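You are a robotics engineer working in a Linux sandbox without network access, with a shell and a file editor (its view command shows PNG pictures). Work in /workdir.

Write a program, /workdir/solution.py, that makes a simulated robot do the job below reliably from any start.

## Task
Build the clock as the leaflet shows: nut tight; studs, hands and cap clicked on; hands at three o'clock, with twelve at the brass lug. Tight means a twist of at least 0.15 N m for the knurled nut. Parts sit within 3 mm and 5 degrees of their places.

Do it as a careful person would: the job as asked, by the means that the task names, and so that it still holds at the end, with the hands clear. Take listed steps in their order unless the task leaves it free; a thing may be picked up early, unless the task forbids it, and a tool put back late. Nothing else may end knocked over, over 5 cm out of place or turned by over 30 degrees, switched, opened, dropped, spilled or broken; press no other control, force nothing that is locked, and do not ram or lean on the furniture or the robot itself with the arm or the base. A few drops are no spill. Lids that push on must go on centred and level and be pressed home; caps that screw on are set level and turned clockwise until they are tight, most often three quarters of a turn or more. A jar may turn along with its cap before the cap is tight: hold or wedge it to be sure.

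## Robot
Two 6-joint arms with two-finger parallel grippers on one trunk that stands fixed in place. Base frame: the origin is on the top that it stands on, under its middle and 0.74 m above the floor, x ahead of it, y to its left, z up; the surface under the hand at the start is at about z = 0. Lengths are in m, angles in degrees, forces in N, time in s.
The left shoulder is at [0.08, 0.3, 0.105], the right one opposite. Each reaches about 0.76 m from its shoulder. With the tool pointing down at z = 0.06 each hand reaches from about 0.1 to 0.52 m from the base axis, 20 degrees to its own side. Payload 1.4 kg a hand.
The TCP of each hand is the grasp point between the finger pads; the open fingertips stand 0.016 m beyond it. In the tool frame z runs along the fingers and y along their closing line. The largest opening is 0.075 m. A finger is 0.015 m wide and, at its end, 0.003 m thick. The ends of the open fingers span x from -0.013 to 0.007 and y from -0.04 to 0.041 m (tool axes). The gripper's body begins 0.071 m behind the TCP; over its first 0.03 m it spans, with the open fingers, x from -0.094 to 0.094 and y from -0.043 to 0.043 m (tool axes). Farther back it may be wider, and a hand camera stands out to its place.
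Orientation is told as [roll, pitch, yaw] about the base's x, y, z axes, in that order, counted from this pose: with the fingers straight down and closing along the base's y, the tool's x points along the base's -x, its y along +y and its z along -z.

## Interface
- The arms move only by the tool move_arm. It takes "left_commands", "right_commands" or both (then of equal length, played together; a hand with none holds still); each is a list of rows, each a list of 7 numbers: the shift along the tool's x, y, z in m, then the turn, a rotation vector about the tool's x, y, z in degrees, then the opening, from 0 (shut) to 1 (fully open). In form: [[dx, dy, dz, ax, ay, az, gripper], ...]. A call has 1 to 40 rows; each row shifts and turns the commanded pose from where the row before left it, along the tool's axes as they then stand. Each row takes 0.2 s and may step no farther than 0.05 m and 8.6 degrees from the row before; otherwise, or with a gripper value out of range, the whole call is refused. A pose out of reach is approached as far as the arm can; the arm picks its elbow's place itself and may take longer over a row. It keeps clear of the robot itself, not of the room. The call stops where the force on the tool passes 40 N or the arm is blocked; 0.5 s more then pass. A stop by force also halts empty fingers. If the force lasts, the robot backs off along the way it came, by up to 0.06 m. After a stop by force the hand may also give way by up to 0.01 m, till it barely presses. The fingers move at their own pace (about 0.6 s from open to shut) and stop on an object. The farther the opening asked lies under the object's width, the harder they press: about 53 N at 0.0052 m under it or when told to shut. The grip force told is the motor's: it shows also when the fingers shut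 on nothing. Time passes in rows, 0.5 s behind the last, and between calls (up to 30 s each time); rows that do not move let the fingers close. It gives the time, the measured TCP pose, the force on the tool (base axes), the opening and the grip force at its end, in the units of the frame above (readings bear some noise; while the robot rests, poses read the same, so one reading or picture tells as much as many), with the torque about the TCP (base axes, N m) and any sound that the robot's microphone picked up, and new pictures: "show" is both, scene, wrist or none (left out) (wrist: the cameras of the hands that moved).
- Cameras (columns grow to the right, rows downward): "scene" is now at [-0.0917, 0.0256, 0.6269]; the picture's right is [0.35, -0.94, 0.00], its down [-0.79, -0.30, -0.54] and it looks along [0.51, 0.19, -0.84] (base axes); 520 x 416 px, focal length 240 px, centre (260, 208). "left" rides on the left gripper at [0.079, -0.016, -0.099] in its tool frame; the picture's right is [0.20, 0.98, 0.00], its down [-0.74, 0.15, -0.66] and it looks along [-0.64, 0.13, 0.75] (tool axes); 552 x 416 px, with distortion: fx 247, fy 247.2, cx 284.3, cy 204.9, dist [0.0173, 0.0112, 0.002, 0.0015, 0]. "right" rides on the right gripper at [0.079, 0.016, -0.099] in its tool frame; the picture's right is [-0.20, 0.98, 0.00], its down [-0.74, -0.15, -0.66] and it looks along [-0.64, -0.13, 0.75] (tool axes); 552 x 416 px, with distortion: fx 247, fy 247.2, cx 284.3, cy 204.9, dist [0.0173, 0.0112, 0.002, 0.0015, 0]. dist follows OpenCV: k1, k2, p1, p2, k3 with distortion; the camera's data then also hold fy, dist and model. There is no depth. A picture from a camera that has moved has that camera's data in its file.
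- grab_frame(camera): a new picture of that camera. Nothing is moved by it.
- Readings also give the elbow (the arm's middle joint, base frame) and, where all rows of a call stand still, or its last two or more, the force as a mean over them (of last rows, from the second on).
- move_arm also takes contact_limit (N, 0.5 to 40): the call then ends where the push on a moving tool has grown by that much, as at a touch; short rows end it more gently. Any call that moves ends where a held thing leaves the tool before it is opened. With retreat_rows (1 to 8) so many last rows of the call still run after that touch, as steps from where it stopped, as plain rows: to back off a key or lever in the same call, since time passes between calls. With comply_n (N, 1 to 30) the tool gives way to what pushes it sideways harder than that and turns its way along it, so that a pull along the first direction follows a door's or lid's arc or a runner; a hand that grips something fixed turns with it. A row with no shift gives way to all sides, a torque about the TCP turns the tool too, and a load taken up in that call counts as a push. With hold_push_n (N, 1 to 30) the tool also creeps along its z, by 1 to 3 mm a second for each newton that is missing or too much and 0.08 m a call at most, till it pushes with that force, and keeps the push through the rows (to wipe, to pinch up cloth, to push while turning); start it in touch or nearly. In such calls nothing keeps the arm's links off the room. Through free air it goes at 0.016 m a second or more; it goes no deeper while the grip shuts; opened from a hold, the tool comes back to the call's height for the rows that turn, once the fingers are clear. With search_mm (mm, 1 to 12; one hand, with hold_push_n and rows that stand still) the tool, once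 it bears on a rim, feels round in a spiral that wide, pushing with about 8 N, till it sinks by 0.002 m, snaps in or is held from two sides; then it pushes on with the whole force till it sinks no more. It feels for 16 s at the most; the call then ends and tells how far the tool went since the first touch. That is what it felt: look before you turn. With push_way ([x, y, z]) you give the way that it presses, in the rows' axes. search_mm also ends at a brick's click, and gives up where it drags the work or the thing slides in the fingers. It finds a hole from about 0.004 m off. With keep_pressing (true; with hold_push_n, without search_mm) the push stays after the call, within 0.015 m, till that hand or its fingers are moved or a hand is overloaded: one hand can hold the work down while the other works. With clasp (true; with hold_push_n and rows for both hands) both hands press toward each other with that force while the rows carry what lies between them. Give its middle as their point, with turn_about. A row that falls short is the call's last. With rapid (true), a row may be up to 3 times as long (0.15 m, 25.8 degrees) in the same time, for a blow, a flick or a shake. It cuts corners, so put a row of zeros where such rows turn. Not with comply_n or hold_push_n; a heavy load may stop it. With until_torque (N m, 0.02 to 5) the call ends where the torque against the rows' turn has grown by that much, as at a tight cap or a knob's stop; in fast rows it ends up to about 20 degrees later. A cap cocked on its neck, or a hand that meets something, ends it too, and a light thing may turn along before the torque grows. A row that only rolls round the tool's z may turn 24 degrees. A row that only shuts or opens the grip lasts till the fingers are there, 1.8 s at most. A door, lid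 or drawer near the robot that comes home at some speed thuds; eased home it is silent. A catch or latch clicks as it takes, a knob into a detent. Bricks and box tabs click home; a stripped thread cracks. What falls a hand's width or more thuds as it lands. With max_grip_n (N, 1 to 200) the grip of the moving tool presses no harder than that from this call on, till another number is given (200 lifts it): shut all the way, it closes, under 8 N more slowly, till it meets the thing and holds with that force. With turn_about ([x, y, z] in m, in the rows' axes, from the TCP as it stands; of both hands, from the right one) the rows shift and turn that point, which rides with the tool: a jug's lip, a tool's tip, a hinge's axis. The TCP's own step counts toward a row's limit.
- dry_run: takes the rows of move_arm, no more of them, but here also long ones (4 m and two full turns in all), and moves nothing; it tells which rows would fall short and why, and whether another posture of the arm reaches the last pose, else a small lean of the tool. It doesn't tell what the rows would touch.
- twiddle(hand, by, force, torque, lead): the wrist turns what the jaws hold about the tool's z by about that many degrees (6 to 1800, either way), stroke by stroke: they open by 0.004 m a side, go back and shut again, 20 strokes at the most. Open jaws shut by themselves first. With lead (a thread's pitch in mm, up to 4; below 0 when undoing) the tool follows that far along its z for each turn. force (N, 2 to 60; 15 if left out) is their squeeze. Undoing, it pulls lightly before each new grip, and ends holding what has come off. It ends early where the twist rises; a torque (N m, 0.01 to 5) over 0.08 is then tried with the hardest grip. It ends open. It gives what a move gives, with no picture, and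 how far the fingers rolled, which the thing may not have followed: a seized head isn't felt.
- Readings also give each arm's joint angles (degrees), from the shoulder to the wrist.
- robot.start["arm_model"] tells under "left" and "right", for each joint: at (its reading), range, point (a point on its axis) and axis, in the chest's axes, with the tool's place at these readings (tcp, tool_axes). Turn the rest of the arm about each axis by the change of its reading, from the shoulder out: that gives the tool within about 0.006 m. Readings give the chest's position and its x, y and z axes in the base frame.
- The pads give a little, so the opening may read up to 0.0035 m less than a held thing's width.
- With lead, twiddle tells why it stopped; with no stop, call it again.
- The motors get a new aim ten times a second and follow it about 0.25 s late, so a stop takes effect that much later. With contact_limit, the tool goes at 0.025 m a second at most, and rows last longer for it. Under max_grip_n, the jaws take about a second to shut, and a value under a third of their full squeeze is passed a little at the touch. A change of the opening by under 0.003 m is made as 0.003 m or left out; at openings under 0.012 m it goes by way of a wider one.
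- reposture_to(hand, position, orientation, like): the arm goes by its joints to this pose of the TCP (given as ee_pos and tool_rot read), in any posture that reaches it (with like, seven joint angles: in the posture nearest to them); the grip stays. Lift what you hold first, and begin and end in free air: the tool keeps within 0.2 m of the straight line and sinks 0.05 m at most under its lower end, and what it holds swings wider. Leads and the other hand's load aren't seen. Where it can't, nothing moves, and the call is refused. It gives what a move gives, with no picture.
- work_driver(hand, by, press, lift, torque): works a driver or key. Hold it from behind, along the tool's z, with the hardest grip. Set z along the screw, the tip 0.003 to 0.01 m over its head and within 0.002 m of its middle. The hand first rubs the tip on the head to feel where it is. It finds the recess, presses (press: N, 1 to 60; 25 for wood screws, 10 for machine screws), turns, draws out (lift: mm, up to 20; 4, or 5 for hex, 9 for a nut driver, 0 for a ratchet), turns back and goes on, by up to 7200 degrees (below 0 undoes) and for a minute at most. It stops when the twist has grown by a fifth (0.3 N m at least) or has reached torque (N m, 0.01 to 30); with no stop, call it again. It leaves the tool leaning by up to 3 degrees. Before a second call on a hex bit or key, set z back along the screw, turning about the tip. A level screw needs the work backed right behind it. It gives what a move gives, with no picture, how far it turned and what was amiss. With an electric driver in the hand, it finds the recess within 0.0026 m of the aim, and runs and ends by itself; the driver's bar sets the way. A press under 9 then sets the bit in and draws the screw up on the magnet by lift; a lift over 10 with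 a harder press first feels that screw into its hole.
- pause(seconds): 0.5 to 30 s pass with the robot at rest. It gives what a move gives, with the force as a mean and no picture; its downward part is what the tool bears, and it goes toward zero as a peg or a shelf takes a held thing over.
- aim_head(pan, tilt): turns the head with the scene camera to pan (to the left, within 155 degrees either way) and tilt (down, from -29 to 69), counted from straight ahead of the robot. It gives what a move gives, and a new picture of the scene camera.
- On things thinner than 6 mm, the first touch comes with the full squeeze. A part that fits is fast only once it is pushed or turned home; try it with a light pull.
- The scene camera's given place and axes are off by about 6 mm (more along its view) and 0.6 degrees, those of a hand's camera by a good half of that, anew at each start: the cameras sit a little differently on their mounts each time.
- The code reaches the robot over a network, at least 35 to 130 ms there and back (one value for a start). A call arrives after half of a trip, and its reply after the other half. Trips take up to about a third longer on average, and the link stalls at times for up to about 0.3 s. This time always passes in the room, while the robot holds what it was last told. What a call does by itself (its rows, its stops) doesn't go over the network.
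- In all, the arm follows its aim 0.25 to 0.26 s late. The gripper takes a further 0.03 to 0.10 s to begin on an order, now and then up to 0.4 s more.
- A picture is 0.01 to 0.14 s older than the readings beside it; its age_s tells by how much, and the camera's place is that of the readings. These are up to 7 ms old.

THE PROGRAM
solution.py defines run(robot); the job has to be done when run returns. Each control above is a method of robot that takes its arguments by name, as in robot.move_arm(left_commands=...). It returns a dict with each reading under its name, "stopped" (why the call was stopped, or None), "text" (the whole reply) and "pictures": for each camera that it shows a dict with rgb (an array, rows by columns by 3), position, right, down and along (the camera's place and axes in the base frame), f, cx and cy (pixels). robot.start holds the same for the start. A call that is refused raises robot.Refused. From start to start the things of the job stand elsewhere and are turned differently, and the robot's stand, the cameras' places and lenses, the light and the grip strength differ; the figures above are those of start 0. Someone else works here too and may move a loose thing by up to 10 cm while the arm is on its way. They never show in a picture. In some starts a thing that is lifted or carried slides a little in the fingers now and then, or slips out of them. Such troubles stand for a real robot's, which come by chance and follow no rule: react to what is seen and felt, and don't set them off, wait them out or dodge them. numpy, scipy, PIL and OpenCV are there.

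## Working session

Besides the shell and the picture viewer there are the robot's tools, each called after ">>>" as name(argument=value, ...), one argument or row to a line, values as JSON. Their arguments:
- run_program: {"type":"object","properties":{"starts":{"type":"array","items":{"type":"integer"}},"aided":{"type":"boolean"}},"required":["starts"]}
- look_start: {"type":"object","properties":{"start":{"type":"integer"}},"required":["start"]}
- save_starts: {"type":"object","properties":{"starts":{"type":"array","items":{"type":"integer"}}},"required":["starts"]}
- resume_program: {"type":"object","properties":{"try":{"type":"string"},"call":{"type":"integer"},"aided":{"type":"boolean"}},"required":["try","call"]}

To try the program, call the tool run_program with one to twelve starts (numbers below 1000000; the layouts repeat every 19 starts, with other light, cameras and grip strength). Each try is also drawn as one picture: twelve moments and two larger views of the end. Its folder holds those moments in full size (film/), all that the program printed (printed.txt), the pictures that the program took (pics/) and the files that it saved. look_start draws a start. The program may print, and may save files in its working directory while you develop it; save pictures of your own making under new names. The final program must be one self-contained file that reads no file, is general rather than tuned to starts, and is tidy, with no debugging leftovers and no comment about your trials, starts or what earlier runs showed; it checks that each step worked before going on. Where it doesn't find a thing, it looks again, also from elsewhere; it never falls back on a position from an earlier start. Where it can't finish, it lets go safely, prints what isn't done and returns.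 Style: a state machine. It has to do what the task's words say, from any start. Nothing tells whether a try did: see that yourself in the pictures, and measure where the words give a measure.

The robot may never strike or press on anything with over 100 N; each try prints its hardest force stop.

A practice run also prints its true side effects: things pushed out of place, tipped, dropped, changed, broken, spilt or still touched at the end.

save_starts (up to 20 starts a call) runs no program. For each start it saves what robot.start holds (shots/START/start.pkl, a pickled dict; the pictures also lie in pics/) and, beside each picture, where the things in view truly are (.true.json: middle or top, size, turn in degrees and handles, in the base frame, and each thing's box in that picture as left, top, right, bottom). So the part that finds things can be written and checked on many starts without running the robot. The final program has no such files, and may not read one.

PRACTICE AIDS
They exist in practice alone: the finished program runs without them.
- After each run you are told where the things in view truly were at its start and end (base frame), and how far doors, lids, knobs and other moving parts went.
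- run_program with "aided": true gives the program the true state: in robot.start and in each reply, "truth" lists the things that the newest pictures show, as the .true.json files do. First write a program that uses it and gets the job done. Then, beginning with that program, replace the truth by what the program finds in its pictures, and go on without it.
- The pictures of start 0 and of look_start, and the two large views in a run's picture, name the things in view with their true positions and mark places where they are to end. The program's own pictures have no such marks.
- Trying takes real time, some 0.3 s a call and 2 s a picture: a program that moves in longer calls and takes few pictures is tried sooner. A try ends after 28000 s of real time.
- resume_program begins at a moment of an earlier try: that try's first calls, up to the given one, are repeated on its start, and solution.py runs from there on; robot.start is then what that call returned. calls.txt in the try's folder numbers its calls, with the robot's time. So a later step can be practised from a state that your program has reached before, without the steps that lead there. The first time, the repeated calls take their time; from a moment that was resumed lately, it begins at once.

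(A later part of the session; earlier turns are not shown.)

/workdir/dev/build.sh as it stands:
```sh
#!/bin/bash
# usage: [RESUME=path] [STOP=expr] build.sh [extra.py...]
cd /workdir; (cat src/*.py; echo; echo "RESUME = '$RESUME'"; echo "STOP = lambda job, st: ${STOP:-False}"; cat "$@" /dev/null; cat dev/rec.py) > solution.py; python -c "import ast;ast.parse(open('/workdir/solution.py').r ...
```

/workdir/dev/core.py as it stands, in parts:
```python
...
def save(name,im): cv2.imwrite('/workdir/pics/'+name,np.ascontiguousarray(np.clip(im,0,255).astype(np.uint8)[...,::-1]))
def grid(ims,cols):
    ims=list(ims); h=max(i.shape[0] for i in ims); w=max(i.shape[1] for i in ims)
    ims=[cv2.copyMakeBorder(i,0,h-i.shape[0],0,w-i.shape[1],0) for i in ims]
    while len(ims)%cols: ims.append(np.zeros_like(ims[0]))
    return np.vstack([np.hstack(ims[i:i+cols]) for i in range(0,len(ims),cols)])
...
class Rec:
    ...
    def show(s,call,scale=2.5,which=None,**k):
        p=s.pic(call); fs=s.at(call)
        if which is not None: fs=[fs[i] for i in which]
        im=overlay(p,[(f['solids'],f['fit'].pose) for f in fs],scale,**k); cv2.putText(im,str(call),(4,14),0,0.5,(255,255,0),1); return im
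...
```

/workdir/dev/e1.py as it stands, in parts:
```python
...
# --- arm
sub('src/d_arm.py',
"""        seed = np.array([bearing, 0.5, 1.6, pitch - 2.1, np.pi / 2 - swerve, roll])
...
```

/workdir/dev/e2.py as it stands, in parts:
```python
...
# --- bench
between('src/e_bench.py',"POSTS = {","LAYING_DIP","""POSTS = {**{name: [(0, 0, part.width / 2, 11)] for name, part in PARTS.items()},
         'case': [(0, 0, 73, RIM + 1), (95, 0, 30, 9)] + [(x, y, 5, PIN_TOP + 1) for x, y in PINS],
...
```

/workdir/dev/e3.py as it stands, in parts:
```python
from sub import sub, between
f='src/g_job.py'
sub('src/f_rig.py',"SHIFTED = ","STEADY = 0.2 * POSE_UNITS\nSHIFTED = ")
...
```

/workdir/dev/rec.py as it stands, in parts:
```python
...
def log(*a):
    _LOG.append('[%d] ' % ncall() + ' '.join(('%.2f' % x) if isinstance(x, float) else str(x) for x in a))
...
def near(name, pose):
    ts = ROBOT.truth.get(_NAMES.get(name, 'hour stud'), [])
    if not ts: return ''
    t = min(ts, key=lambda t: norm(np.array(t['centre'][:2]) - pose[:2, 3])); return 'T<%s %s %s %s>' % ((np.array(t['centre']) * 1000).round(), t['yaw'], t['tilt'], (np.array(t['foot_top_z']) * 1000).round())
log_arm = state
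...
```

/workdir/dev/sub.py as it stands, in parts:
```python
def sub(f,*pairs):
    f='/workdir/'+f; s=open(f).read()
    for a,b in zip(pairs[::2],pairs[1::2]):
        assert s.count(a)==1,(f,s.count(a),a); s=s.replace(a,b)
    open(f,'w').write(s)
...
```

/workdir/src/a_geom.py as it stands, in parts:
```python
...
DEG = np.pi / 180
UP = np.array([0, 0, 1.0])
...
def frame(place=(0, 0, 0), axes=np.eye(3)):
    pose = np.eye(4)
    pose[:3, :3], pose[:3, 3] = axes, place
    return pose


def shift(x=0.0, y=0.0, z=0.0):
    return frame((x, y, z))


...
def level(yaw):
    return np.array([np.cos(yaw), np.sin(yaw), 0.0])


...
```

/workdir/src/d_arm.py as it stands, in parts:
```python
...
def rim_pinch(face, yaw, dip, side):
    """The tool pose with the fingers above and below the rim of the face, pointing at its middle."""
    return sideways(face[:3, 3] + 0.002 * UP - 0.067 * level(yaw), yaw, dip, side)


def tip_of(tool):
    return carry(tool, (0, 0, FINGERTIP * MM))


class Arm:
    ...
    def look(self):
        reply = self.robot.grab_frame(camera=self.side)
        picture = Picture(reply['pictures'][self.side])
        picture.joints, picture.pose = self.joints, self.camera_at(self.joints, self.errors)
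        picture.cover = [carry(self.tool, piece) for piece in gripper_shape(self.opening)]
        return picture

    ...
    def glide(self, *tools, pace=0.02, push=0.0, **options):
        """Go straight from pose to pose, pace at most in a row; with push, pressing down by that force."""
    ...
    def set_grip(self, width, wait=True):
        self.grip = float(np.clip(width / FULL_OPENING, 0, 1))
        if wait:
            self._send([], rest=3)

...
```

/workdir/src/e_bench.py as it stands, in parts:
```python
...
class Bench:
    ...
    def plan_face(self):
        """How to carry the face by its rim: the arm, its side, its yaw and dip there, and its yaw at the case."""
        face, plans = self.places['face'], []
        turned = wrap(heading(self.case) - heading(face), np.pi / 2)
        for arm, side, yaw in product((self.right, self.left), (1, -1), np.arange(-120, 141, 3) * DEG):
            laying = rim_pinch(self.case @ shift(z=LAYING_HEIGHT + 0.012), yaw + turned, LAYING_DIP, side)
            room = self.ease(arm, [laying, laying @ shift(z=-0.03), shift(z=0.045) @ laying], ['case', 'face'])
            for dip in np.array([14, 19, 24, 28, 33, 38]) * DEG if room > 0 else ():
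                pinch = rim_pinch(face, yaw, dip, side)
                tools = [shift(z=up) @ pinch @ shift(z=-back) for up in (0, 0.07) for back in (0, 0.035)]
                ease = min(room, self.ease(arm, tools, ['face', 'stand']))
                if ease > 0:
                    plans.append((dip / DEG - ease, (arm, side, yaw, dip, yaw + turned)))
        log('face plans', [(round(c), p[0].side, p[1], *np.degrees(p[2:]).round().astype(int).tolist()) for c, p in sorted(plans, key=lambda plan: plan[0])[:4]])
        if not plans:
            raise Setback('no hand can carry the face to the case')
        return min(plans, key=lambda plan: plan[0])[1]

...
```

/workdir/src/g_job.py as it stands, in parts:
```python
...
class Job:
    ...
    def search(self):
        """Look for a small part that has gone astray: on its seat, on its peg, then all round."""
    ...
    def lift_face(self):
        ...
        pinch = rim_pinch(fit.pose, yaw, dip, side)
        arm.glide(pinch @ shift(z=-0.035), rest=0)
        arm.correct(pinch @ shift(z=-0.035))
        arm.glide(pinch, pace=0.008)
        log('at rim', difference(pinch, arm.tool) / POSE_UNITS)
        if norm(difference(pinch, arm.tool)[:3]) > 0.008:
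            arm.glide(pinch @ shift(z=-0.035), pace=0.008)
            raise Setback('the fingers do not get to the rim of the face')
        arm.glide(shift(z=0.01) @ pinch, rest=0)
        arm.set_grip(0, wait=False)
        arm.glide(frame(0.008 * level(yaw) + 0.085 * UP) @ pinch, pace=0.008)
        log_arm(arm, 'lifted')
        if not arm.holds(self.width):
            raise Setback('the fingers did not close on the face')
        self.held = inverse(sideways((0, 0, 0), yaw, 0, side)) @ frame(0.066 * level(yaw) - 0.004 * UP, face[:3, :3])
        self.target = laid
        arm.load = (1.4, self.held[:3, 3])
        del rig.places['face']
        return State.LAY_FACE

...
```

```bash
cd /workdir && for d in runs/028*; do echo "== $d"; grep -e SETBACK -e Traceback -e "= PRESS" -e "= SEARCH" -e leant -e TRUTH $d/log.txt | cut -c1-170; done
```

```text
== runs/028_start1
[593] SETBACK cap the cap is not where it lay
[594] TRUTH cap [([0.135, 0.191, 0.005], -38.0, 0, [0.0, 0.01])]
[597] ===== SEARCH cap t=852
[602] SETBACK cap the left hand did not get there (out of reach)
[603] TRUTH cap [([0.135, 0.191, 0.005], -38.0, 0, [0.0, 0.01])]
[606] ===== SEARCH cap t=867
== runs/028_start10
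== runs/028_start11
[699] SETBACK cap the cap does not go on
[785] SETBACK cap the cap does not go on
[862] SETBACK cap the cap does not go on
[941] SETBACK cap the cap does not go on
[1020] SETBACK cap the cap does not go on
[1022] SETBACK cap the left hand did not get there (stopped in row 14 (left hand): the held thing left the tool; the commanded pose is now the measured one)
[1023] TRUTH cap [([0.336, 0.167, 0.111], -6.0, 0, [0.106, 0.117])]
[1026] ===== SEARCH cap t=1275
[1046] SETBACK cap the left hand did not get there (stopped in row 3 (left hand): the held thing left the tool; the commanded pose is now the measured one)
== runs/028_start13
== runs/028_start14
[49] SETBACK movement the movement is not where it lay
[50] TRUTH movement [([0.203, 0.193, 0.027], 174.0, 0, [0.0, 0.053])]
== runs/028_start15
[464] ===== PRESS hour hand t=684
== runs/028_start16
[85] SETBACK face the right hand did not get there (stopped in row 5 (right hand): the held thing left the tool; the commanded pose is now the measured one)
[86] TRUTH face [([0.372, 0.406, 0.028], -65.0, 16, [-0.008, 0.063])]
[93] SETBACK face the face is not to be found
[94] TRUTH face [([0.372, 0.406, 0.028], -65.0, 16, [-0.008, 0.063])]
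[101] SETBACK face the face is not to be found
[102] TRUTH face [([0.372, 0.406, 0.028], -65.0, 16, [-0.008, 0.063])]
[109] SETBACK face the face is not to be found
[110] TRUTH face [([0.372, 0.406, 0.028], -65.0, 16, [-0.008, 0.063])]
[117] SETBACK face the face is not to be found
[118] TRUTH face [([0.372, 0.406, 0.028], -65.0, 16, [-0.008, 0.063])]
[125] SETBACK face the face is not to be found
[126] TRUTH face [([0.372, 0.406, 0.028], -65.0, 16, [-0.008, 0.063])]
[133] SETBACK face the face is not to be found
== runs/028_start17
[399] ===== PRESS stud at 3 t=659
== runs/028_start18
[469] SETBACK stud at 9 the stud at 9 does not go on
== runs/028_start5
[96] SETBACK face the face is not where it lay
[97] TRUTH face [([0.242, 0.386, 0.034], -89.0, 0, [0.03, 0.038])]
[218] SETBACK nut the left hand did not get there (stopped in row 1 (left hand): the force on the tool passed its limit at 40 N (the readings are from after the stop); th
[219] TRUTH nut [([0.338, 0.151, 0.045], 97.0, 0, [0.042, 0.048])]
[222] ===== SEARCH nut t=367
[224] Traceback (most recent call last):
== runs/028_start6
[611] ===== PRESS minute hand t=922
== runs/028_start7
```

```bash
cd /workdir && F="grep -v -e settle -e travel -e taken -e \]\ mark -e \]\ clock"; flt(){ grep -v -e settle -e travel -e taken -e "\] mark" -e "\] clock" -e " touch " $1; }; echo 16; flt runs/028_start16/log.txt | awk -F'[][]' '$2>=72 && $2<=92' | cut -c1-220; echo 5;  flt runs/028_start5/log.txt | awk -F'[][]' '($2>=92 && $2<=97) || ($2>=203 && $2<=219)' | cut -c1-200; echo 17; flt runs/028_start17/log.txt | sed -n '/PICK hour hand/,/PICK minute/p' | cut -c1-200 | tail -42
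```

```text
16
[74] ===== INSPECT movement t=132
[76] inspect movement 0.90 0.90 [ 0.36  0.38 -0.13 -0.    0.02 -0.2 ] T<[333. 150.  37.] -90.0 0 [10. 63.]>
[76] ===== CHOOSE movement t=133
[76] ===== FIND face t=133
[78] face 0.99 0.94 0.98 [370.4 361.4  28.8] [ 0.4  0.2 29. ] T<[372. 354.  34.] -61.0 0 [30. 38.]>
[78] find face 0.98 [370.4 361.4  28.8] [ 0.4  0.2 29. ] T<[372. 354.  34.] -61.0 0 [30. 38.]>
[78] ===== LIFT_FACE face t=137
[78] face plans [(15, 'right', 1, 90, 28, 61), (15, 'right', 1, 93, 28, 64), (16, 'right', 1, 87, 28, 58), (17, 'right', -1, 69, 24, 40)]
[81] face by holder 0.76 275 [-2.7  -6.48  0.58  0.36 -0.01 -0.69]
[83] at rim [-2.02  1.02 -2.01 -0.2  -0.31 -0.31]
[85]   ~ move_arm stopped in row 5 (right hand): the held thing left the tool; the commanded pose is now the measured one
[85] SETBACK face the right hand did not get there (stopped in row 5 (right hand): the held thing left the tool; the commanded pose is now the measured one)
[85] ===== RECOVER face t=159
[85] recover right tip [372.5 289.7  67.2] F [-0.5, 0.8, 0.5] T [0.02, -0.01, 0.02] open 0.0 38.50
[86] TRUTH face [([0.372, 0.406, 0.028], -65.0, 16, [-0.008, 0.063])]
[91] scan {'case': [(0.59, 328.0, 153.0), (0.44, 202.0, -99.0)], 'board': [(0.9, 238.0, -117.0), (0.56, 334.0, 150.0)], 'face': [(0.38, 358.0, 405.0), (0.18, 295.0, 444.0)], 'movement': [(0.48, 334.0, 156.0), (0.34, 373.
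[91] ===== FIND face t=170
5
[93] face 0.82 0.85 0.94 [240.4 398.1  32.9] [ 0.2  0.5 -0. ] T<[242. 386.  34.] -89.0 0 [30. 38.]>
[93] find face 0.94 [240.4 398.1  32.9] [ 0.2  0.5 -0. ] T<[242. 386.  34.] -89.0 0 [30. 38.]>
[93] ===== LIFT_FACE face t=163
[93] face plans [(-1, 'right', -1, 93, 14, 93), (-1, 'right', -1, 96, 14, 96), (-1, 'right', -1, 99, 14, 99), (2, 'right', -1, 102, 14, 102)]
[96] face by holder 0.43 274 [-11.33  -9.84  -4.24  -0.03  -1.82  -0.64]
[96] SETBACK face the face is not where it lay
[96] ===== RECOVER face t=181
[96] recover right tip [247.2 298.3 116.5] F [0.3, -0.3, 0.3] T [-0.02, 0.03, 0.01] open 32.2 0.10
[97] TRUTH face [([0.242, 0.386, 0.034], -89.0, 0, [0.03, 0.038])]
[204]   peck 26 h -5.02 at [0.49 0.99] [-1.3, 0.4, -1.1]
[206]   peck 15 h -3.53 at [0.96 0.82] [-0.5, 0.4, 1.2]
[206] ===== TIGHTEN nut t=338
[207]   nut at 6.38
[212] nut grip left tip [337.2 154.6  39.2] F [0.1, 0.2, 0.7] T [-0.02, -0.04, -0.02] open 22.7 59.50
[213] stroke left tip [337.9 155.4  39. ] F [1.7, -1.2, 3.5] T [0.13, 0.21, 0.04] open 22.7 58.60
[218]   ~ move_arm stopped in row 1 (left hand): the force on the tool passed its limit at 40 N (the readings are from after the stop); the commanded pose is now the measured one
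[218] SETBACK nut the left hand did not get there (stopped in row 1 (left hand): the force on the tool passed its limit at 40 N (the readings are from after the stop); the commanded pose is now the me
[218] ===== RECOVER nut t=363
[218] recover left tip [337.3 155.5  38.7] F [0.4, -0.2, 0.1] T [0.02, -0.02, 0.02] open 25.5 0.10
[219] TRUTH nut [([0.338, 0.151, 0.045], 97.0, 0, [0.042, 0.048])]
17
[531] ===== PICK hour hand t=835
[533] board 0.98 245 [ 0.01  1.18  1.39 -0.19 -0.2   0.16]
[533] see hour hand 0.97 76 [-1.18 -0.47  0.07 -0.   -0.01  0.43] T<[ 277. -111.   19.] -91.0 0 [16. 22.]>
[540]   ground off 0.53
[541] see hour hand 0.99 86 [-1.26 -0.54 -0.12  0.    0.01 -0.02] T<[ 277. -111.   19.] -91.0 0 [16. 22.]>
[549] see hour hand 0.96 83 [ 0.75 -0.64 -0.03  0.    0.   -0.16] T<[ 277. -111.   19.] -91.0 0 [16. 22.]>
[550] grip left tip [276.9 -93.5  21. ] F [-0.5, 2.0, -0.3] T [0.01, -0.02, 0.0] open 14.4 60.30
[551] see hour hand 1.00 25 [-0.15 -0.22 -0.01 -0.    0.    0.19] T<[ 277. -111.   21.] -90.0 0 [17. 24.]>
[551] held [-0.9 -0.2 16. ] [-179.9    0.  -179.9]
[552] ===== SET_ON hour hand t=856
[554] in hand 0.86 0.89 25 [-0.44 -0.04  0.37  0.    0.66 -0.13] T<[339.  84.  78.] -91.0 0 [74. 81.]>
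[554] seat 0.70 78 [-0.19 -0.1 ]
[557]   probed 2.32
[558] in hand 0.05 0.34 30 [ 1.16 -0.17  1.51  0.02  0.26  0.01] T<[348.  86.  66.] -77.0 1 [63. 69.]>
[558]   held [-3.2  0.3 19.3] [-179.9    0.  -179.9]
[560]   peck 18 h 0.24 at [3.12 2.04] [0.3, -1.7, 5.3]
[561] in hand 0.10 0.42 28 [ 2.98  0.12  1.39 -0.01 -5.07 -0.03] T<[343.  90.  66.] -77.0 0 [63. 69.]>
[561]   caught [3.37 2.57] spot [0. 0.] miss [3.12 2.04] aim [0. 0.]
[563]   peck 18 h 0.02 at [0.44 0.13] [0.0, 0.1, 4.4]
[564] in hand 0.16 0.42 26 [ 2.08  0.17 -0.02 -0.02 -0.21 -0.19] T<[340.  88.  66.] -77.0 0 [63. 69.]>
[564]   caught [0.7  0.12] spot [0. 0.] miss [0.44 0.13] aim [-2.19 -1.43]
[566]   peck 18 h 0.15 at [-0.1   0.18] [-0.9, 0.8, 5.1]
[567] in hand 0.07 0.45 28 [ 1.35  0.03  0.64 -0.    1.49  0.02] T<[340.  88.  66.] -77.0 0 [63. 69.]>
[567]   caught [0.1  0.66] spot [-0.12  0.11] miss [0.02 0.07] aim [-2.38 -1.49]
[569]   peck 18 h -5.94 at [-0.03 -0.95] [-0.5, -0.1, -0.2]
[571]   peck 7 h -5.51 at [ 0.46 -1.66] [0.3, 0.4, 0.2]
[571] ===== SNAP hour hand t=877
[572]   push 8 [-0.58 -0.07 -1.14] [0.2, 0.0, 8.9] False
[573]   ~ move_arm heard: snap
[573]   push 13 [-1.24 -0.72 -2.9 ] [0.5, -0.9, 13.1] True
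[576] ===== INSPECT hour hand t=883
[578] inspect hour hand 0.37 0.62 [ 4.41  4.65  0.01 -0.   -0.    1.65] T<[340.  85.  48.] -77.0 0 [45. 51.]>
[578] ===== CHOOSE hour hand t=884
[578] ===== PICK minute hand t=884
```

```bash
cd /workdir && flt(){ grep -v -e settle -e travel -e taken -e "\] mark" -e "\] clock" -e " touch " $1; }; echo 11; flt runs/028_start11/log.txt | awk -F'[][]' '($2>=630 && $2<=665) || ($2>=1015 && $2<=1050)' | cut -c1-170; echo 5; cat runs/028_start5/log.txt | awk -F'[][]' '($2>=207 && $2<=218)' | cut -c1-100
```

```text
11
[631] see cap 0.95 39 [ 0.16  0.47 -0.02  0.   -0.   -0.25] T<[183. 119.   5.] -42.0 0 [ 0. 10.]>
[632] grip left tip [180.9 117.8   4.6] F [0.7, -1.3, 0.4] T [-0.03, 0.04, -0.01] open 10.7 54.30
[633] see cap 0.69 13 [-0.1  -0.25 -0.   -0.   -0.   -0.06] T<[182. 119.   5.] -42.0 0 [ 0. 10.]>
[633] held [ 0.   0.  17.2] [-180.     0.1  163.5]
[634] ===== SET_ON cap t=893
[636] in hand 0.83 0.83 12 [ 0.23 -0.03 -0.06  0.   -0.02  0.01] T<[336. 158.  85.] -14.0 1 [80. 90.]>
[636] seat 0.83 89 [-0.03 -0.06]
[642]   probed -1.82
[643] in hand 1.00 1.00 10 [ 0.42 -0.05 -0.44  0.01  0.31  0.  ] T<[338. 159.  66.] -14.0 0 [60. 71.]>
[643]   held [ 0.8 -0.1 16.1] [-180.     0.1  163.5]
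[645]   peck 5 h 2.49 at [-0.52  4.51] [0.9, -0.5, 7.2]
[646] in hand 0.83 0.92 13 [-0.86 -0.08 -0.33  0.01  6.3  -0.01] T<[337. 155.  68.] -14.0 0 [63. 73.]>
[646]   caught [-1.08  3.76] spot [0. 0.] miss [-0.52  4.51] aim [0. 0.]
[648]   peck 5 h 2.67 at [-0.05  1.09] [1.4, -1.1, 7.2]
[649] in hand 0.69 0.77 13 [ 1.37  0.05  0.26 -0.01 -6.29  0.  ] T<[338. 153.  68.] -14.0 0 [63. 73.]>
[649]   caught [0.13 1.56] spot [0. 0.] miss [-0.05  1.09] aim [ 0.36 -3.16]
[651]   peck 5 h -0.68 at [-0.46  0.23] [1.5, -0.2, 2.2]
[652] in hand 0.69 0.77 13 [-0.52 -0.1  -0.9   0.01  6.22 -0.02] T<[338. 152.  64.] -14.0 0 [59. 69.]>
[652]   caught [-0.54  0.33] spot [0. 0.] miss [-0.46  0.23] aim [ 0.38 -3.65]
[654]   peck 5 h -1.26 at [-0.15  0.87] [-0.9, 0.5, 4.6]
[655]   peck 5 h -1.46 at [-0.24  0.58] [1.2, -1.4, 5.2]
[656]   peck 5 h -1.29 at [-0.49  0.08] [1.6, -0.6, 6.8]
[657] in hand 0.69 0.77 13 [-0.58 -0.1  -0.79  0.01  6.2  -0.02] T<[337. 152.  64.] -14.0 1 [59. 69.]>
[657]   caught [-0.59  0.25] spot [ 0.31 -0.2 ] miss [-0.8   0.27] aim [ 0.59 -3.75]
[659]   peck 5 h 2.69 at [0.51 0.12] [0.3, -1.1, 8.3]
[660] in hand 0.62 0.69 13 [-0.77 -0.1  -0.46  0.01  6.25 -0.01] T<[338. 151.  68.] -14.0 0 [63. 73.]>
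[660]   caught [ 0.12 -0.33] spot [ 0.31 -0.2 ] miss [0.2  0.32] aim [ 0.95 -3.87]
[662]   peck 5 h -1.05 at [-0.8   1.43] [1.2, 0.1, 5.7]
[663]   peck 5 h -1.15 at [-0.8   1.23] [1.1, -1.0, 6.5]
[664]   peck 5 h -1.75 at [-0.89  0.94] [1.2, -0.8, 9.6]
[665] in hand 0.69 0.77 13 [-0.49 -0.09 -0.93  0.01  6.22 -0.02] T<[337. 152.  64.] -14.0 0 [59. 69.]>
[665]   caught [-0.97  0.46] spot [0.5  0.43] miss [-1.4   0.51] aim [ 0.86 -4.02]
[1016]   peck 5 h 5.17 at [-0.04  5.73] [-0.6, -0.1, 6.0]
[1017] in hand 0.86 1.00 13 [-0.64 -0.23  0.73  0.03 -0.96 -0.09] T<[340. 155.  68.] -6.0 1 [63. 73.]>
[1017]   caught [-0.08  5.68] spot [-0.08 -0.63] miss [0.04 6.36] aim [ 2.71 -5.  ]
[1019]   peck 5 h 5.43 at [0.47 6.41] [0.9, -1.3, 6.7]
[1020] in hand 0.92 1.00 13 [-0.88 -0.26  1.16  0.03 -1.24 -0.09] T<[341. 156.  68.] -6.0 1 [63. 73.]>
[1020]   caught [0.44 6.47] spot [0.5  0.43] miss [-0.04  5.98] aim [ 2.69 -5.  ]
[1020] SETBACK cap the cap does not go on
[1020] ===== RECOVER cap t=1267
[1020] recover left tip [342.2 156.5  68.6] F [0.9, -1.3, 6.7] T [0.02, 0.02, -0.03] open 10.1 54.50
[1021] ===== HAND_OVER cap t=1269
[1022]   ~ move_arm stopped in row 14 (left hand): the held thing left the tool; the commanded pose is now the measured one
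[1022] SETBACK cap the left hand did not get there (stopped in row 14 (left hand): the held thing left the tool; the commanded pose is now the measured one)
[1022] ===== RECOVER cap t=1272
[1022] recover left tip [178.4 134.7  25.3] F [0.3, -0.6, 1.0] T [0.03, 0.04, 0.03] open 0.0 36.50
[1023] TRUTH cap [([0.336, 0.167, 0.111], -6.0, 0, [0.106, 0.117])]
[1026] ===== SEARCH cap t=1275
[1028] spot cap [(0.84, 184.0, 133.0, 0.0), (0.76, 253.0, 139.0, 0.0), (0.38, 252.0, 148.0, 0.0), (0.67, 318.0, 186.0, 34.0)] T<[336. 167. 111.] -6.0 0 [106. 117.]>
[1030] spot cap [(0.81, 184.0, 134.0, 0.0)] T<[336. 167. 111.] -6.0 0 [106. 117.]>
[1030] see cap 1.00 29 [ 1.   -0.7   0.02  0.    0.   -0.15] T<[336. 167. 111.] -6.0 0 [106. 117.]>
[1030] ===== PICK cap t=1279
[1032] see cap 1.00 33 [-0.22  0.33  0.02  0.    0.    0.52] T<[336. 167. 111.] -6.0 0 [106. 117.]>
[1037]   ground off 1.98
[1038] see cap 1.00 40 [-1.49  0.56  0.04  0.   -0.   -0.48] T<[336. 167. 111.] -6.0 0 [106. 117.]>
[1043] see cap 0.97 39 [0.56 0.36 0.03 0.   0.   0.44] T<[336. 167. 111.] -6.0 0 [106. 117.]>
[1044] grip left tip [184.  133.9   5.1] F [0.6, 0.2, 1.1] T [0.02, -0.01, 0.0] open 10.7 53.60
[1045] see cap 1.00 14 [-0.31  0.77  0.01  0.    0.    0.18] T<[184. 137.   5.] -126.0 180 [ 0. 10.]>
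[1045] held [ 1.1  0.2 17.7] [-179.9   -0.   127.1]
[1046]   ~ move_arm stopped in row 3 (left hand): the held thing left the tool; the commanded pose is now the measured one
[1046] SETBACK cap the left hand did not get there (stopped in row 3 (left hand): the held thing left the tool; the commanded pose is now the measured one)
[1046] ===== RECOVER cap t=1292
[1046] recover left tip [182.9 134.5  23.4] F [0.1, -0.4, -0.7] T [0.01, 0.0, 0.0] open 0.0 38.40
[1046] ===== GIVE_UP cap t=1292
[1049] ===== FINISH cap t=1295
5
[207]   nut at 6.38
[211]    settle [-0.6  0.5 -1. ]
[212] nut grip left tip [337.2 154.6  39.2] F [0.1, 0.2, 0.7] T [-0.02, -0.04, -0.02] open 22.7 59.5
[213] stroke left tip [337.9 155.4  39. ] F [1.7, -1.2, 3.5] T [0.13, 0.21, 0.04] open 22.7 58.60
[217]    settle [-0.5  0.7 -0.4]
[218]   ~ move_arm stopped in row 1 (left hand): the force on the tool passed its limit at 40 N (the
[218] SETBACK nut the left hand did not get there (stopped in row 1 (left hand): the force on the to
[218] ===== RECOVER nut t=363
[218] recover left tip [337.3 155.5  38.7] F [0.4, -0.2, 0.1] T [0.02, -0.02, 0.02] open 25.5 0.10
```

```bash
cd /workdir/dev && python - <<'E'
from core import *
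r=Rec('028_start16'); a=[r.show(81,1.2,box=np.array([0,0,552,416])), r.show(86,1.2,box=np.array([0,0,552,416]))]
r=Rec('028_start5'); a.append(r.show(96,1.2,box=np.array([0,0,552,416]))); a.append(r.show(219,2.4,box=np.array([138,104,414,312])))
save('a.png',grid(a,2))
E
```

```text
(no output)
```

View /workdir/pics/a.png

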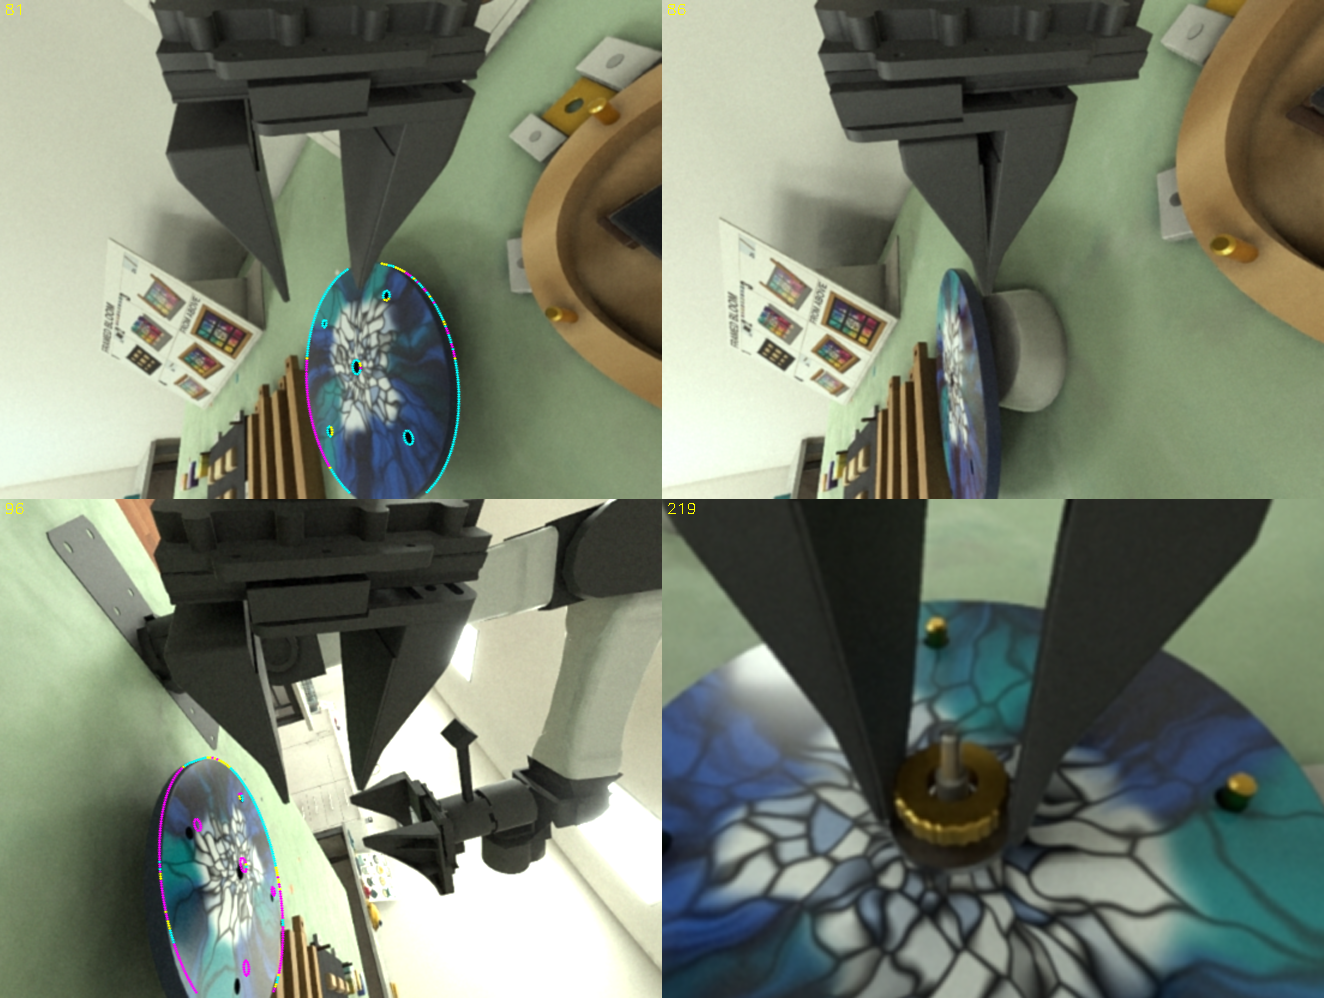

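```bash
cd /workdir && python - <<'E'
import re
def show(d,a,b):
    print(d)
    T=''
    for l in open(f'runs/{d}/log.txt'):
        m=re.match(r'\[(\d+)\]',l)
        if not m or not a<=int(m[1])<=b: continue
        if 'probed' in l or 'SLID' in l or 'SETBACK' in l or ' held' in l: print(l.rstrip()[:80])
        if 'in hand' in l: T=re.search(r'T<\[(.*?)\]',l)[1]+' q'+l.split()[3]
        if ' peck' in l: h=l.split()[4]
        if 'caught' in l: print(re.sub(r'\s+',' ',l.rstrip()),'h',h,'T',T)
show('028_start11',940,1021); show('028_start18',410,470)
E
grep -h probed runs/028_*/log.txt | awk '{printf "%s ",$3}'; grep -A1 "probed" runs/028_start5/log.txt | tail -2
```

```text
028_start11
[941] caught [-1.03 5.09] spot [0.5 0.43] miss [-0.95 5.45] aim [ 1.34 -5. ] h 5.66 T 339. 155.  68. q1.00
[941] SETBACK cap the cap does not go on
[967] held [ 0.8  0.  19.2] [-179.9   -0.6  163.4]
[970]   SLID
[977]   probed -4.67
[978]   SLID
[978]   held [ 4.4 -0.2 15.4] [-179.6   -1.7  163.3]
[981] caught [-2.93 9.6 ] spot [0. 0.] miss [-3.06 9.43] aim [0. 0.] h 0.26 T 337. 159.  63. q0.86
[984] caught [0.38 5.14] spot [0. 0.] miss [0.43 4.49] aim [ 2.14 -5. ] h 5.25 T 341. 154.  68. q0.86
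[987] caught [0.02 3.98] spot [0. 0.] miss [0.14 4.12] aim [ 1.94 -5. ] h 5.22 T 340. 153.  68. q0.80
[990] caught [-0.1 4.01] spot [0. 0.] miss [0.08 4.25] aim [ 1.88 -5. ] h 5.53 T 340. 153.  68. q0.83
[993] caught [-0.39 4.15] spot [0. 0.] miss [-0.1 4.99] aim [ 1.85 -5. ] h 5.39 T 340. 153.  68. q0.90
[996] caught [-0.45 4.19] spot [-0.32 -0.06] miss [0.05 4.15] aim [ 1.9 -5. ] h 5.33 T 340. 153.  68. q0.88
[999] caught [-0.29 4.29] spot [0.44 0.16] miss [-0.41 4.58] aim [ 1.87 -5. ] h 5.53 T 340. 154.  68. q0.81
[1002] caught [-0.2 4.24] spot [ 0.22 -0.47] miss [-0.5 4.96] aim [ 2.05 -5. ] h 5.47 T 340. 154.  68. q0.89
[1005] caught [-0.57 5. ] spot [-0.11 0.39] miss [-0.25 4.96] aim [ 2.28 -5. ] h 5.35 T 340. 154.  68. q0.97
[1008] caught [-1.01 5.26] spot [-0.49 -0.29] miss [-0.46 5.47] aim [ 2.39 -5. ] h 5.36 T 339. 155.  68. q0.93
[1011] caught [0.33 5.43] spot [ 0.58 -0.13] miss [-0.47 5.44] aim [ 2.6 -5. ] h 5.55 T 341. 155.  68. q0.86
[1014] caught [-0.16 5.74] spot [-0.36 0.5 ] miss [0.22 5.24] aim [ 2.81 -5. ] h 5.19 T 340. 155.  68. q0.86
[1017] caught [-0.08 5.68] spot [-0.08 -0.63] miss [0.04 6.36] aim [ 2.71 -5. ] h 5.17 T 340. 155.  68. q0.86
[1020] caught [0.44 6.47] spot [0.5 0.43] miss [-0.04 5.98] aim [ 2.69 -5. ] h 5.43 T 341. 156.  68. q0.92
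[1020] SETBACK cap the cap does not go on
028_start18
[416] held [-0.8 -0.3 18.8] [-179.7   -0.1  -70.9]
[426]   probed -4.28
[427]   held [ 1.8 -0.7 15.2] [-179.7   -0.1  -70.9]
[430] caught [1.7 4.61] spot [0. 0.] miss [1.48 3.83] aim [0. 0.] h 5.07 T 293. 219.  47. q0.94
[433] caught [-0.66 1.55] spot [0. 0.] miss [-0.96 0.89] aim [-1.03 -2.68] h 4.86 T 290. 216.  47. q1.00
[436] caught [-0.11 1.29] spot [0. 0.] miss [0.19 1.22] aim [-0.6 -3.08] h 4.95 T 291. 216.  47. q0.92
[439] caught [-0.3 0.49] spot [0. 0.] miss [-0.45 0.84] aim [-0.69 -3.63] h 4.75 T 291. 215.  47. q0.83
[442] caught [-1.24 0.79] spot [ 0.31 -0.2 ] miss [-0.94 1.7 ] aim [-0.48 -4.01] h 4.75 T 290. 215.  47. q0.93
[445] caught [ 0.97 -0.18] spot [-0.2 -0.39] miss [ 0.84 -0.53] aim [-0.06 -4.77] h 4.94 T 292. 214.  47. q0.95
[448] caught [-0.33 0.02] spot [-0.2 -0.39] miss [-0.3 0.35] aim [-0.44 -4.53] h 4.85 T 291. 215.  47. q0.97
[451] caught [ 0.11 -0.25] spot [0.5 0.43] miss [-0.23 -0.63] aim [-0.3 -4.69] h 4.94 T 292. 214.  47. q0.96
[454] caught [-0.22 -0.99] spot [ 0.01 -0.99] miss [-0.21 -0.05] aim [-0.2 -4.41] h 4.64 T 291. 214.  47. q0.97
[457] caught [-0.21 -0.81] spot [0.67 0.74] miss [-0.8 -0.57] aim [-0.1 -4.38] h 4.95 T 291. 214.  47. q0.98
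[460] caught [ 0.45 -0.62] spot [0.5 0.43] miss [ 0.05 -0.7 ] aim [ 0.26 -4.13] h 4.86 T 292. 214.  47. q0.94
[463] caught [-1. -0.06] spot [-1.01 -0.1 ] miss [-0.46 -0.14] aim [ 0.24 -3.81] h 4.77 T 290. 215.  47. q0.99
[466] caught [0.05 0.31] spot [0.67 0.74] miss [-0.12 -0.08] aim [ 0.44 -3.75] h 4.56 T 291. 215.  47. q0.84
[469] caught [0.55 1.09] spot [0.95 0.68] miss [-0.25 0.42] aim [ 0.5 -3.72] h 4.96 T 292. 216.  47. q0.99
[469] SETBACK stud at 9 the stud at 9 does not go on
1.51 3.96 2.10 1.74 2.33 3.12 2.71 1.42 1.85 0.87 2.23 1.74 0.65 0.84 0.84 1.25 0.53 0.51 1.07 1.24 -0.36 1.87 2.44 0.80 1.41 0.62 -1.82 -1.91 -4.99 -4.87 -4.67 3.55 1.00 2.03 1.36 2.22 1.79 2.31 0.91 1.31 1.32 3.66 2.17 1.39 1.75 0.57 2.84 1.33 1.34 1.30 2.73 1.64 1.43 1.55 1.18 1.17 0.47 1.40 2.02 2.31 2.32 -0.71 1.63 0.51 2.32 1.57 1.25 1.62 1.49 1.65 1.22 0.87 -4.28 -2.47 1.65 1.06 0.85 1.67 0.74 1.91 2.94 2.28 2.02 2.04 -0.02 2.45 1.51 1.67 1.79 0.89 2.01 1.49 1.07 1.33 0.98 1.25 0.62 [201]   probed 0.74
[202] clock 0.84 [-0.29 -0.15 -1.77  0.07  0.19 -0.08] T<[357. 150.  21.] -90.0 0 [ 0. 41.]>
```

```bash
cd /workdir && RESUME=/workdir/runs/028_start16/ck_78_LIFT_FACE.pkl STOP="st.name in ('RECOVER','TURN_FACE')" dev/build.sh; grep -h -A6 "face plans" runs/028_*/log.txt | grep -e plans -e lifted -e "at rim" | cut -c1-60,100-0 2>/dev/null || (grep -h -e "face plans" -e lifted -e "face held" runs/028_*/log.txt | awk '/plans/{print; n=0} /lifted/{print} /held/{if(n++==0)print}' | cut -c1-110)
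```

```text
[80] face plans [(17, 'right', -1, 54, 28, 47), (18, 'right', -1, 51, 28, 44), (18, 'right', -1, 54, 33, 47), 
[87] lifted right tip [286.1 295.6  94.1] F [0.0, 0.2, -1.1] T [-0.09, 0.02, -0.02] open 7.5 59.50
[90] face held [ 7.55  8.71 -1.5  -0.24 -0.6   0.15] [ 6.4 11.2 90.1] [-6.1  5.6  0. ]
[85] face plans [(-1, 'right', 1, 60, 14, 75), (-1, 'right', 1, 63, 14, 78), (1, 'right', 1, 57, 14, 72), (4, 
[92] lifted right tip [220.7 237.7  94.3] F [0.4, 0.9, -1.6] T [-0.09, 0.07, -0.03] open 7.3 51.90
[95] face held [ 1.08  4.34  0.47 -0.03  0.03 -0.53] [ 2.4  5.5 92.5] [-8.7  2.2 -0.7]
[87] face plans [(2, 'right', 1, 24, 14, 33), (6, 'right', 1, 27, 14, 36), (9, 'right', -1, 42, 24, 51), (10, 
[94] lifted right tip [328.  339.1  92.7] F [-1.5, -3.5, -1.4] T [0.01, 0.1, 0.02] open 7.3 53.60
[97] face held [ 6.78  2.06 -1.9  -0.8  -0.77 -0.86] [ 6.1  2.8 90.9] [-5.2  6.8 -1.1]
[78] face plans [(16, 'right', -1, 63, 28, 52), (18, 'right', -1, 60, 33, 49), (18, 'right', -1, 63, 33, 52), 
[85] lifted right tip [345.9 287.   91. ] F [0.1, 0.7, -2.3] T [-0.08, 0.05, 0.0] open 7.6 58.30
[88] face held [ 4.83  4.6   1.77 -0.25 -1.05 -0.05] [ 5.7  5.9 92.3] [-7.3  4.2 -0.2]
[100] face plans [(11, 'right', -1, 48, 19, 63), (13, 'right', -1, 51, 19, 66), (13, 'right', -1, 54, 19, 69),
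[107] lifted right tip [285.9 318.5  96.8] F [-0.3, 1.1, -2.5] T [-0.08, 0.03, 0.0] open 7.6 50.90
[110] face held [ 4.09  5.57  4.57  0.04 -0.34 -0.42] [ 4.4  7.9 97.1] [-7.6  3.5 -0.5]
[76] face plans [(11, 'right', 1, 99, 24, 112), (13, 'right', 1, 96, 28, 109), (13, 'right', -1, 78, 28, 91), 
[83] lifted right tip [291.2 301.7  98.2] F [0.2, 0.2, -1.9] T [-0.07, -0.02, 0.0] open 7.4 60.10
[86] face held [-2.54  6.44  0.18  0.63 -1.2   0.23] [-2.3  7.9 93.2] [-7.5 -5.   0.7]
[78] face plans [(15, 'right', 1, 90, 28, 61), (15, 'right', 1, 93, 28, 64), (16, 'right', 1, 87, 28, 58), (17
[99] face plans [(9, 'right', -1, 93, 24, 81), (11, 'right', -1, 96, 24, 84), (11, 'right', -1, 66, 14, 54), (
[106] lifted right tip [267.8 251.2  93.2] F [-0.9, -0.5, -2.0] T [-0.07, 0.01, 0.01] open 7.2 59.90
[109] face held [ 3.93 10.52 -0.37 -0.05  0.21  0.7 ] [ 3.2 11.9 90.6] [-9.   1.5  0.7]
[86] face plans [(10, 'right', -1, 84, 19, 58), (13, 'right', -1, 81, 24, 55), (13, 'right', -1, 87, 19, 61), 
[93] lifted right tip [236.8 285.5  94.2] F [-0.1, 0.2, -1.8] T [-0.07, -0.06, -0.01] open 7.2 59.80
[96] face held [ 6.18 18.29  0.57  0.44 -0.56  0.3 ] [ 7.  17.6 90.5] [-7.   4.1  0.1]
[93] face plans [(-1, 'right', -1, 93, 14, 93), (-1, 'right', -1, 96, 14, 96), (-1, 'right', -1, 99, 14, 99), 
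[104] face plans [(-1, 'right', -1, 93, 14, 93), (-1, 'right', -1, 96, 14, 96), (-1, 'right', -1, 99, 14, 99),
[111] lifted right tip [240.7 317.8  86.1] F [0.5, -0.2, -0.8] T [-0.09, -0.06, 0.02] open 7.7 59.30
[114] face held [ 2.63  9.53  2.36  0.17 -0.82  0.81] [ 5.6 12.4 95.1] [-8.4 -1.8  0.8]
[88] face plans [(23, 'left', -1, -48, 24, -58), (24, 'right', 1, 90, 33, 80), (25, 'left', -1, -48, 28, -58),
[94] lifted left tip [345.3 381.4 108.3] F [0.8, -0.3, -1.6] T [0.12, 0.05, 0.0] open 7.4 59.40
[97] face held [ 1.6  -3.98  4.12 -1.07 -0.21 -0.98] [ 3.2 -4.3 95.5] [ 6.6  4.4 -0.7]
[78] face plans [(20, 'right', -1, 102, 24, 90), (22, 'right', -1, 99, 24, 87), (25, 'right', 1, 90, 38, 78), 
[85] lifted right tip [233.  180.8  99.5] F [-0.7, -0.2, -2.3] T [-0.05, -0.02, 0.02] open 7.6 53.20
[88] face held [-0.5   7.66  1.29  0.12 -0.06  1.05] [ 0.1  8.8 90.6] [-8.6 -0.3  1.1]
```

>>> resume_program(
  try="028_start16",
  call=78,
  aided=true,
)

```text
start 16: the program ran to its end; ended at 158 s after 7 calls; force stops 0; side effects: none; picture: runs/029_start16/film.png
truly, at the start (base frame, m): clock movement middle [0.417, -0.027, 0.027], turned 163.0 degrees; poured clock face middle [0.372, 0.354, 0.034], turned -61.0 degrees; washer middle [0.268, -0.036, 0.018], turned -60.0 degrees; knurled nut middle [0.298, -0.088, 0.019], turned -60.0 degrees; hour hand middle [0.237, -0.062, 0.019], turned -60.0 degrees; minute hand middle [0.243, -0.153, 0.019], turned 30.0 degrees; drying puck middle [0.372, 0.354, 0.015], turned -81.0 degrees; clock case middle [0.357, 0.15, 0.021], turned -90.0 degrees; long frame rail middle [0.332, 0.505, 0.011], turned 0.0 degrees; peg board middle [0.247, -0.117, 0.01], turned -60.0 degrees; short frame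 rail middle [0.332, 0.554, 0.011], turned 0.0 degrees; clock leaflet middle [0.62, 0.068, 0.133], turned -92.0 degrees; long frame rail middle [0.332, 0.603, 0.011], turned 0.0 degrees; short frame rail middle [0.332, 0.652, 0.011], turned 0.0 degrees
truly, at the end (base frame, m): clock movement middle [0.333, 0.15, 0.037], turned -90.0 degrees; poured clock face middle [0.372, 0.41, 0.027], turned -64.0 degrees; washer middle [0.268, -0.036, 0.018], turned -60.0 degrees; knurled nut middle [0.298, -0.088, 0.019], turned -60.0 degrees; hour hand middle [0.237, -0.062, 0.019], turned -60.0 degrees; minute hand middle [0.243, -0.153, 0.019], turned 30.0 degrees; drying puck middle [0.372, 0.35, 0.015], turned -81.0 degrees; clock case middle [0.357, 0.15, 0.021], turned -90.0 degrees; long frame rail middle [0.332, 0.505, 0.011], turned 0.0 degrees; short frame rail middle [0.332, 0.554, 0.011], turned 0.0 degrees; long frame rail middle [0.332, 0.603, 0.011], turned 0.0 degrees; short frame rail middle [0.332, 0.652, 0.011], turned 0.0 degrees; clock leaflet middle [0.62, 0.068, 0.133], turned -92.0 degrees; back board middle [0.332, 0.83, 0.016], turned -90.0 degrees; peg board middle [0.247, -0.117, 0.01], turned -60.0 degrees
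```

```bash
cd /workdir && python - <<'E'
import sys; sys.path.insert(0,'/workdir/dev')
from sub import *
sub('src/d_arm.py','''def tip_of(tool):''','''def rim_raised(face, yaw, dip, side):
    """The same with the rim raised and the hand more level, so that the fingers lie flat on the tipped face."""
    return rim_pinch(frame(0.005 * level(yaw) + 0.027 * UP) @ face, yaw, max(dip - 11 * DEG, 12 * DEG), side)


def tip_of(tool):''')
sub('src/e_bench.py',"""                tools = [shift(z=up) @ pinch @ shift(z=-back) for up in (0, 0.07) for back in (0, 0.035)]
""","""                raised, before = rim_raised(face, yaw, dip, side), pinch @ shift(z=-0.035)
                tools = [pinch, before, raised, shift(z=0.07) @ before, shift(z=0.06) @ raised]
""")
sub('src/g_job.py',"""        arm.glide(shift(z=0.01) @ pinch, rest=0)
        arm.set_grip(0, wait=False)
        arm.glide(frame(0.008 * level(yaw) + 0.085 * UP) @ pinch, pace=0.008)
""","""        raised = rim_raised(fit.pose, yaw, dip, side)
        arm.glide(shift(z=0.008) @ pinch, rest=0)
        arm.set_grip(0.018, wait=False)
        arm.glide(raised, pace=0.004)
        log_arm(arm, 'raised'); log(near('face', face), arm.look().call)
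        arm.set_grip(0)
        log_arm(arm, 'shut'); log(near('face', face), arm.look().call)
        arm.glide(shift(z=0.06) @ raised, pace=0.008)
""")
E
RESUME=/workdir/runs/028_start16/ck_78_LIFT_FACE.pkl STOP="st.name in ('RECOVER','CHOOSE')" dev/build.sh
```

```text
(no output)
```

>>> resume_program(
  try="028_start16",
  call=78,
  aided=true,
)

```text
start 16: the program ran to its end; ended at 203 s after 44 calls; force stops 0; side effects: none; picture: runs/030_start16/film.png
truly, at the start (base frame, m): clock movement middle [0.417, -0.027, 0.027], turned 163.0 degrees; poured clock face middle [0.372, 0.354, 0.034], turned -61.0 degrees; washer middle [0.268, -0.036, 0.018], turned -60.0 degrees; knurled nut middle [0.298, -0.088, 0.019], turned -60.0 degrees; hour hand middle [0.237, -0.062, 0.019], turned -60.0 degrees; minute hand middle [0.243, -0.153, 0.019], turned 30.0 degrees; drying puck middle [0.372, 0.354, 0.015], turned -81.0 degrees; clock case middle [0.357, 0.15, 0.021], turned -90.0 degrees; long frame rail middle [0.332, 0.505, 0.011], turned 0.0 degrees; peg board middle [0.247, -0.117, 0.01], turned -60.0 degrees; short frame rail middle [0.332, 0.554, 0.011], turned 0.0 degrees; clock leaflet middle [0.62, 0.068, 0.133], turned -92.0 degrees; long frame rail middle [0.332, 0.603, 0.011], turned 0.0 degrees; short frame rail middle [0.332, 0.652, 0.011], turned 0.0 degrees
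truly, at the end (base frame, m): clock movement middle [0.333, 0.15, 0.037], turned -90.0 degrees; poured clock face middle [0.337, 0.149, 0.03], turned -90.0 degrees; washer middle [0.268, -0.036, 0.018], turned -60.0 degrees; knurled nut middle [0.298, -0.088, 0.019], turned -60.0 degrees; hour stud middle [0.226, -0.205, 0.022], turned -60.0 degrees; hour hand middle [0.237, -0.062, 0.019], turned -60.0 degrees; minute hand middle [0.243, -0.153, 0.019], turned 30.0 degrees; centre cap middle [0.328, -0.14, 0.021], turned -60.0 degrees; clock case middle [0.357, 0.15, 0.021], turned -90.0 degrees; drying puck middle [0.371, 0.352, 0.015], turned -80.0 degrees; peg board middle [0.247, -0.117, 0.01], turned -60.0 degrees; clock leaflet middle [0.62, 0.068, 0.133], turned -92.0 degrees; long frame rail middle [0.332, 0.505, 0.011], turned 0.0 degrees; short frame rail middle [0.332, 0.554, 0.011], turned 0.0 degrees
```

```bash
cd /workdir && grep -v -e settle -e travel runs/030_start16/log.txt | cut -c1-170 | head -30
```

```text
[78] ===== LIFT_FACE face t=137
[78] face plans [(15, 'right', 1, 90, 28, 61), (15, 'right', 1, 93, 28, 64), (16, 'right', 1, 87, 28, 58), (17, 'right', -1, 69, 24, 40)]
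[81] face by holder 0.76 277 [-2.41 -7.09  0.77  0.4   0.02 -0.8 ]
[83] at rim [-1.67  0.55 -1.75 -0.19  0.01 -0.14]
[85] raised right tip [371.9 291.9  50.8] F [0.2, -0.4, -1.0] T [-0.02, -0.01, -0.01] open 18.2 0.50
[86] T<[370. 365.  37.] -62.0 8 [17. 57.]> 86
[87] shut right tip [372.  293.4  61.2] F [0.3, 0.3, 0.5] T [0.1, 0.06, 0.0] open 7.7 52.00
[88] T<[370. 366.  40.] -61.0 16 [ 5. 75.]> 88
[89] lifted right tip [370.6 288.6  93.9] F [-1.2, 0.2, -1.6] T [-0.08, -0.01, 0.01] open 7.7 51.80
[89] ===== LAY_FACE face t=162
[92] face 0.93 0.94 0.92 [341.  164.7  89.2] [-8.6  2.8 -1.4] T<[339. 165.  94.] -91.0 9 [ 73. 115.]>
[92] face held [ 4.46 12.75 -3.   -0.72 -0.8  -1.1 ] [ 3.5 12.  89.2] [-8.6  2.8 -1.2]
[99] face 0.94 0.95 0.94 [338.3 152.8  72.7] [-7.5  4.7 -0.7] T<[337. 153.  78.] -90.0 9 [56. 99.]>
[99] face held [ 1.03  0.01  0.18  0.1   0.22 -0.1 ] [ 0.9  0.1 72.7] [-7.5  4.7 -0.4]
[105] face 0.94 0.97 0.94 [338.2 152.3  64.9] [-7.9  4.3 -0.6] T<[337. 152.  70.] -90.0 9 [48. 91.]>
[105] face held [ 0.55 -0.36 -0.33  0.01  0.03  0.04] [ 0.7 -0.4 64.9] [-7.9  4.3 -0.3]
[110] face 0.94 0.97 0.95 [338.4 152.7  60.2] [-7.9  4.2 -0.5] T<[337. 153.  65.] -90.0 9 [44. 86.]>
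[110] face held [ 0.83 -0.17 -0.34 -0.11  0.08 -0.05] [ 1.  -0.  60.2] [-7.9  4.2 -0.3]
[115] face 0.92 1.00 0.93 [338.  152.9  56.1] [-7.7  4.3 -0.6] T<[336. 153.  61.] -90.0 9 [40. 82.]>
[115] face held [ 0.09  0.22 -0.01  0.02  0.04  0.03] [ 0.5  0.2 56.1] [-7.7  4.3 -0.3]
[116] laid [-0.6  0.1 49.3] [-7.7  4.3 -0.3]
[120] ===== TURN_FACE face t=201
[122] face 0.93 0.78 0.91 [338.2 150.7  24.8] [ 0.2  0.4 -0.5] T<[337. 149.  30.] -90.0 0 [26. 34.]>
[122] face lies [ 0.7 -2.  24.8] [ 0.2  0.4 -0.2]
[122] ===== CHOOSE face t=203
```

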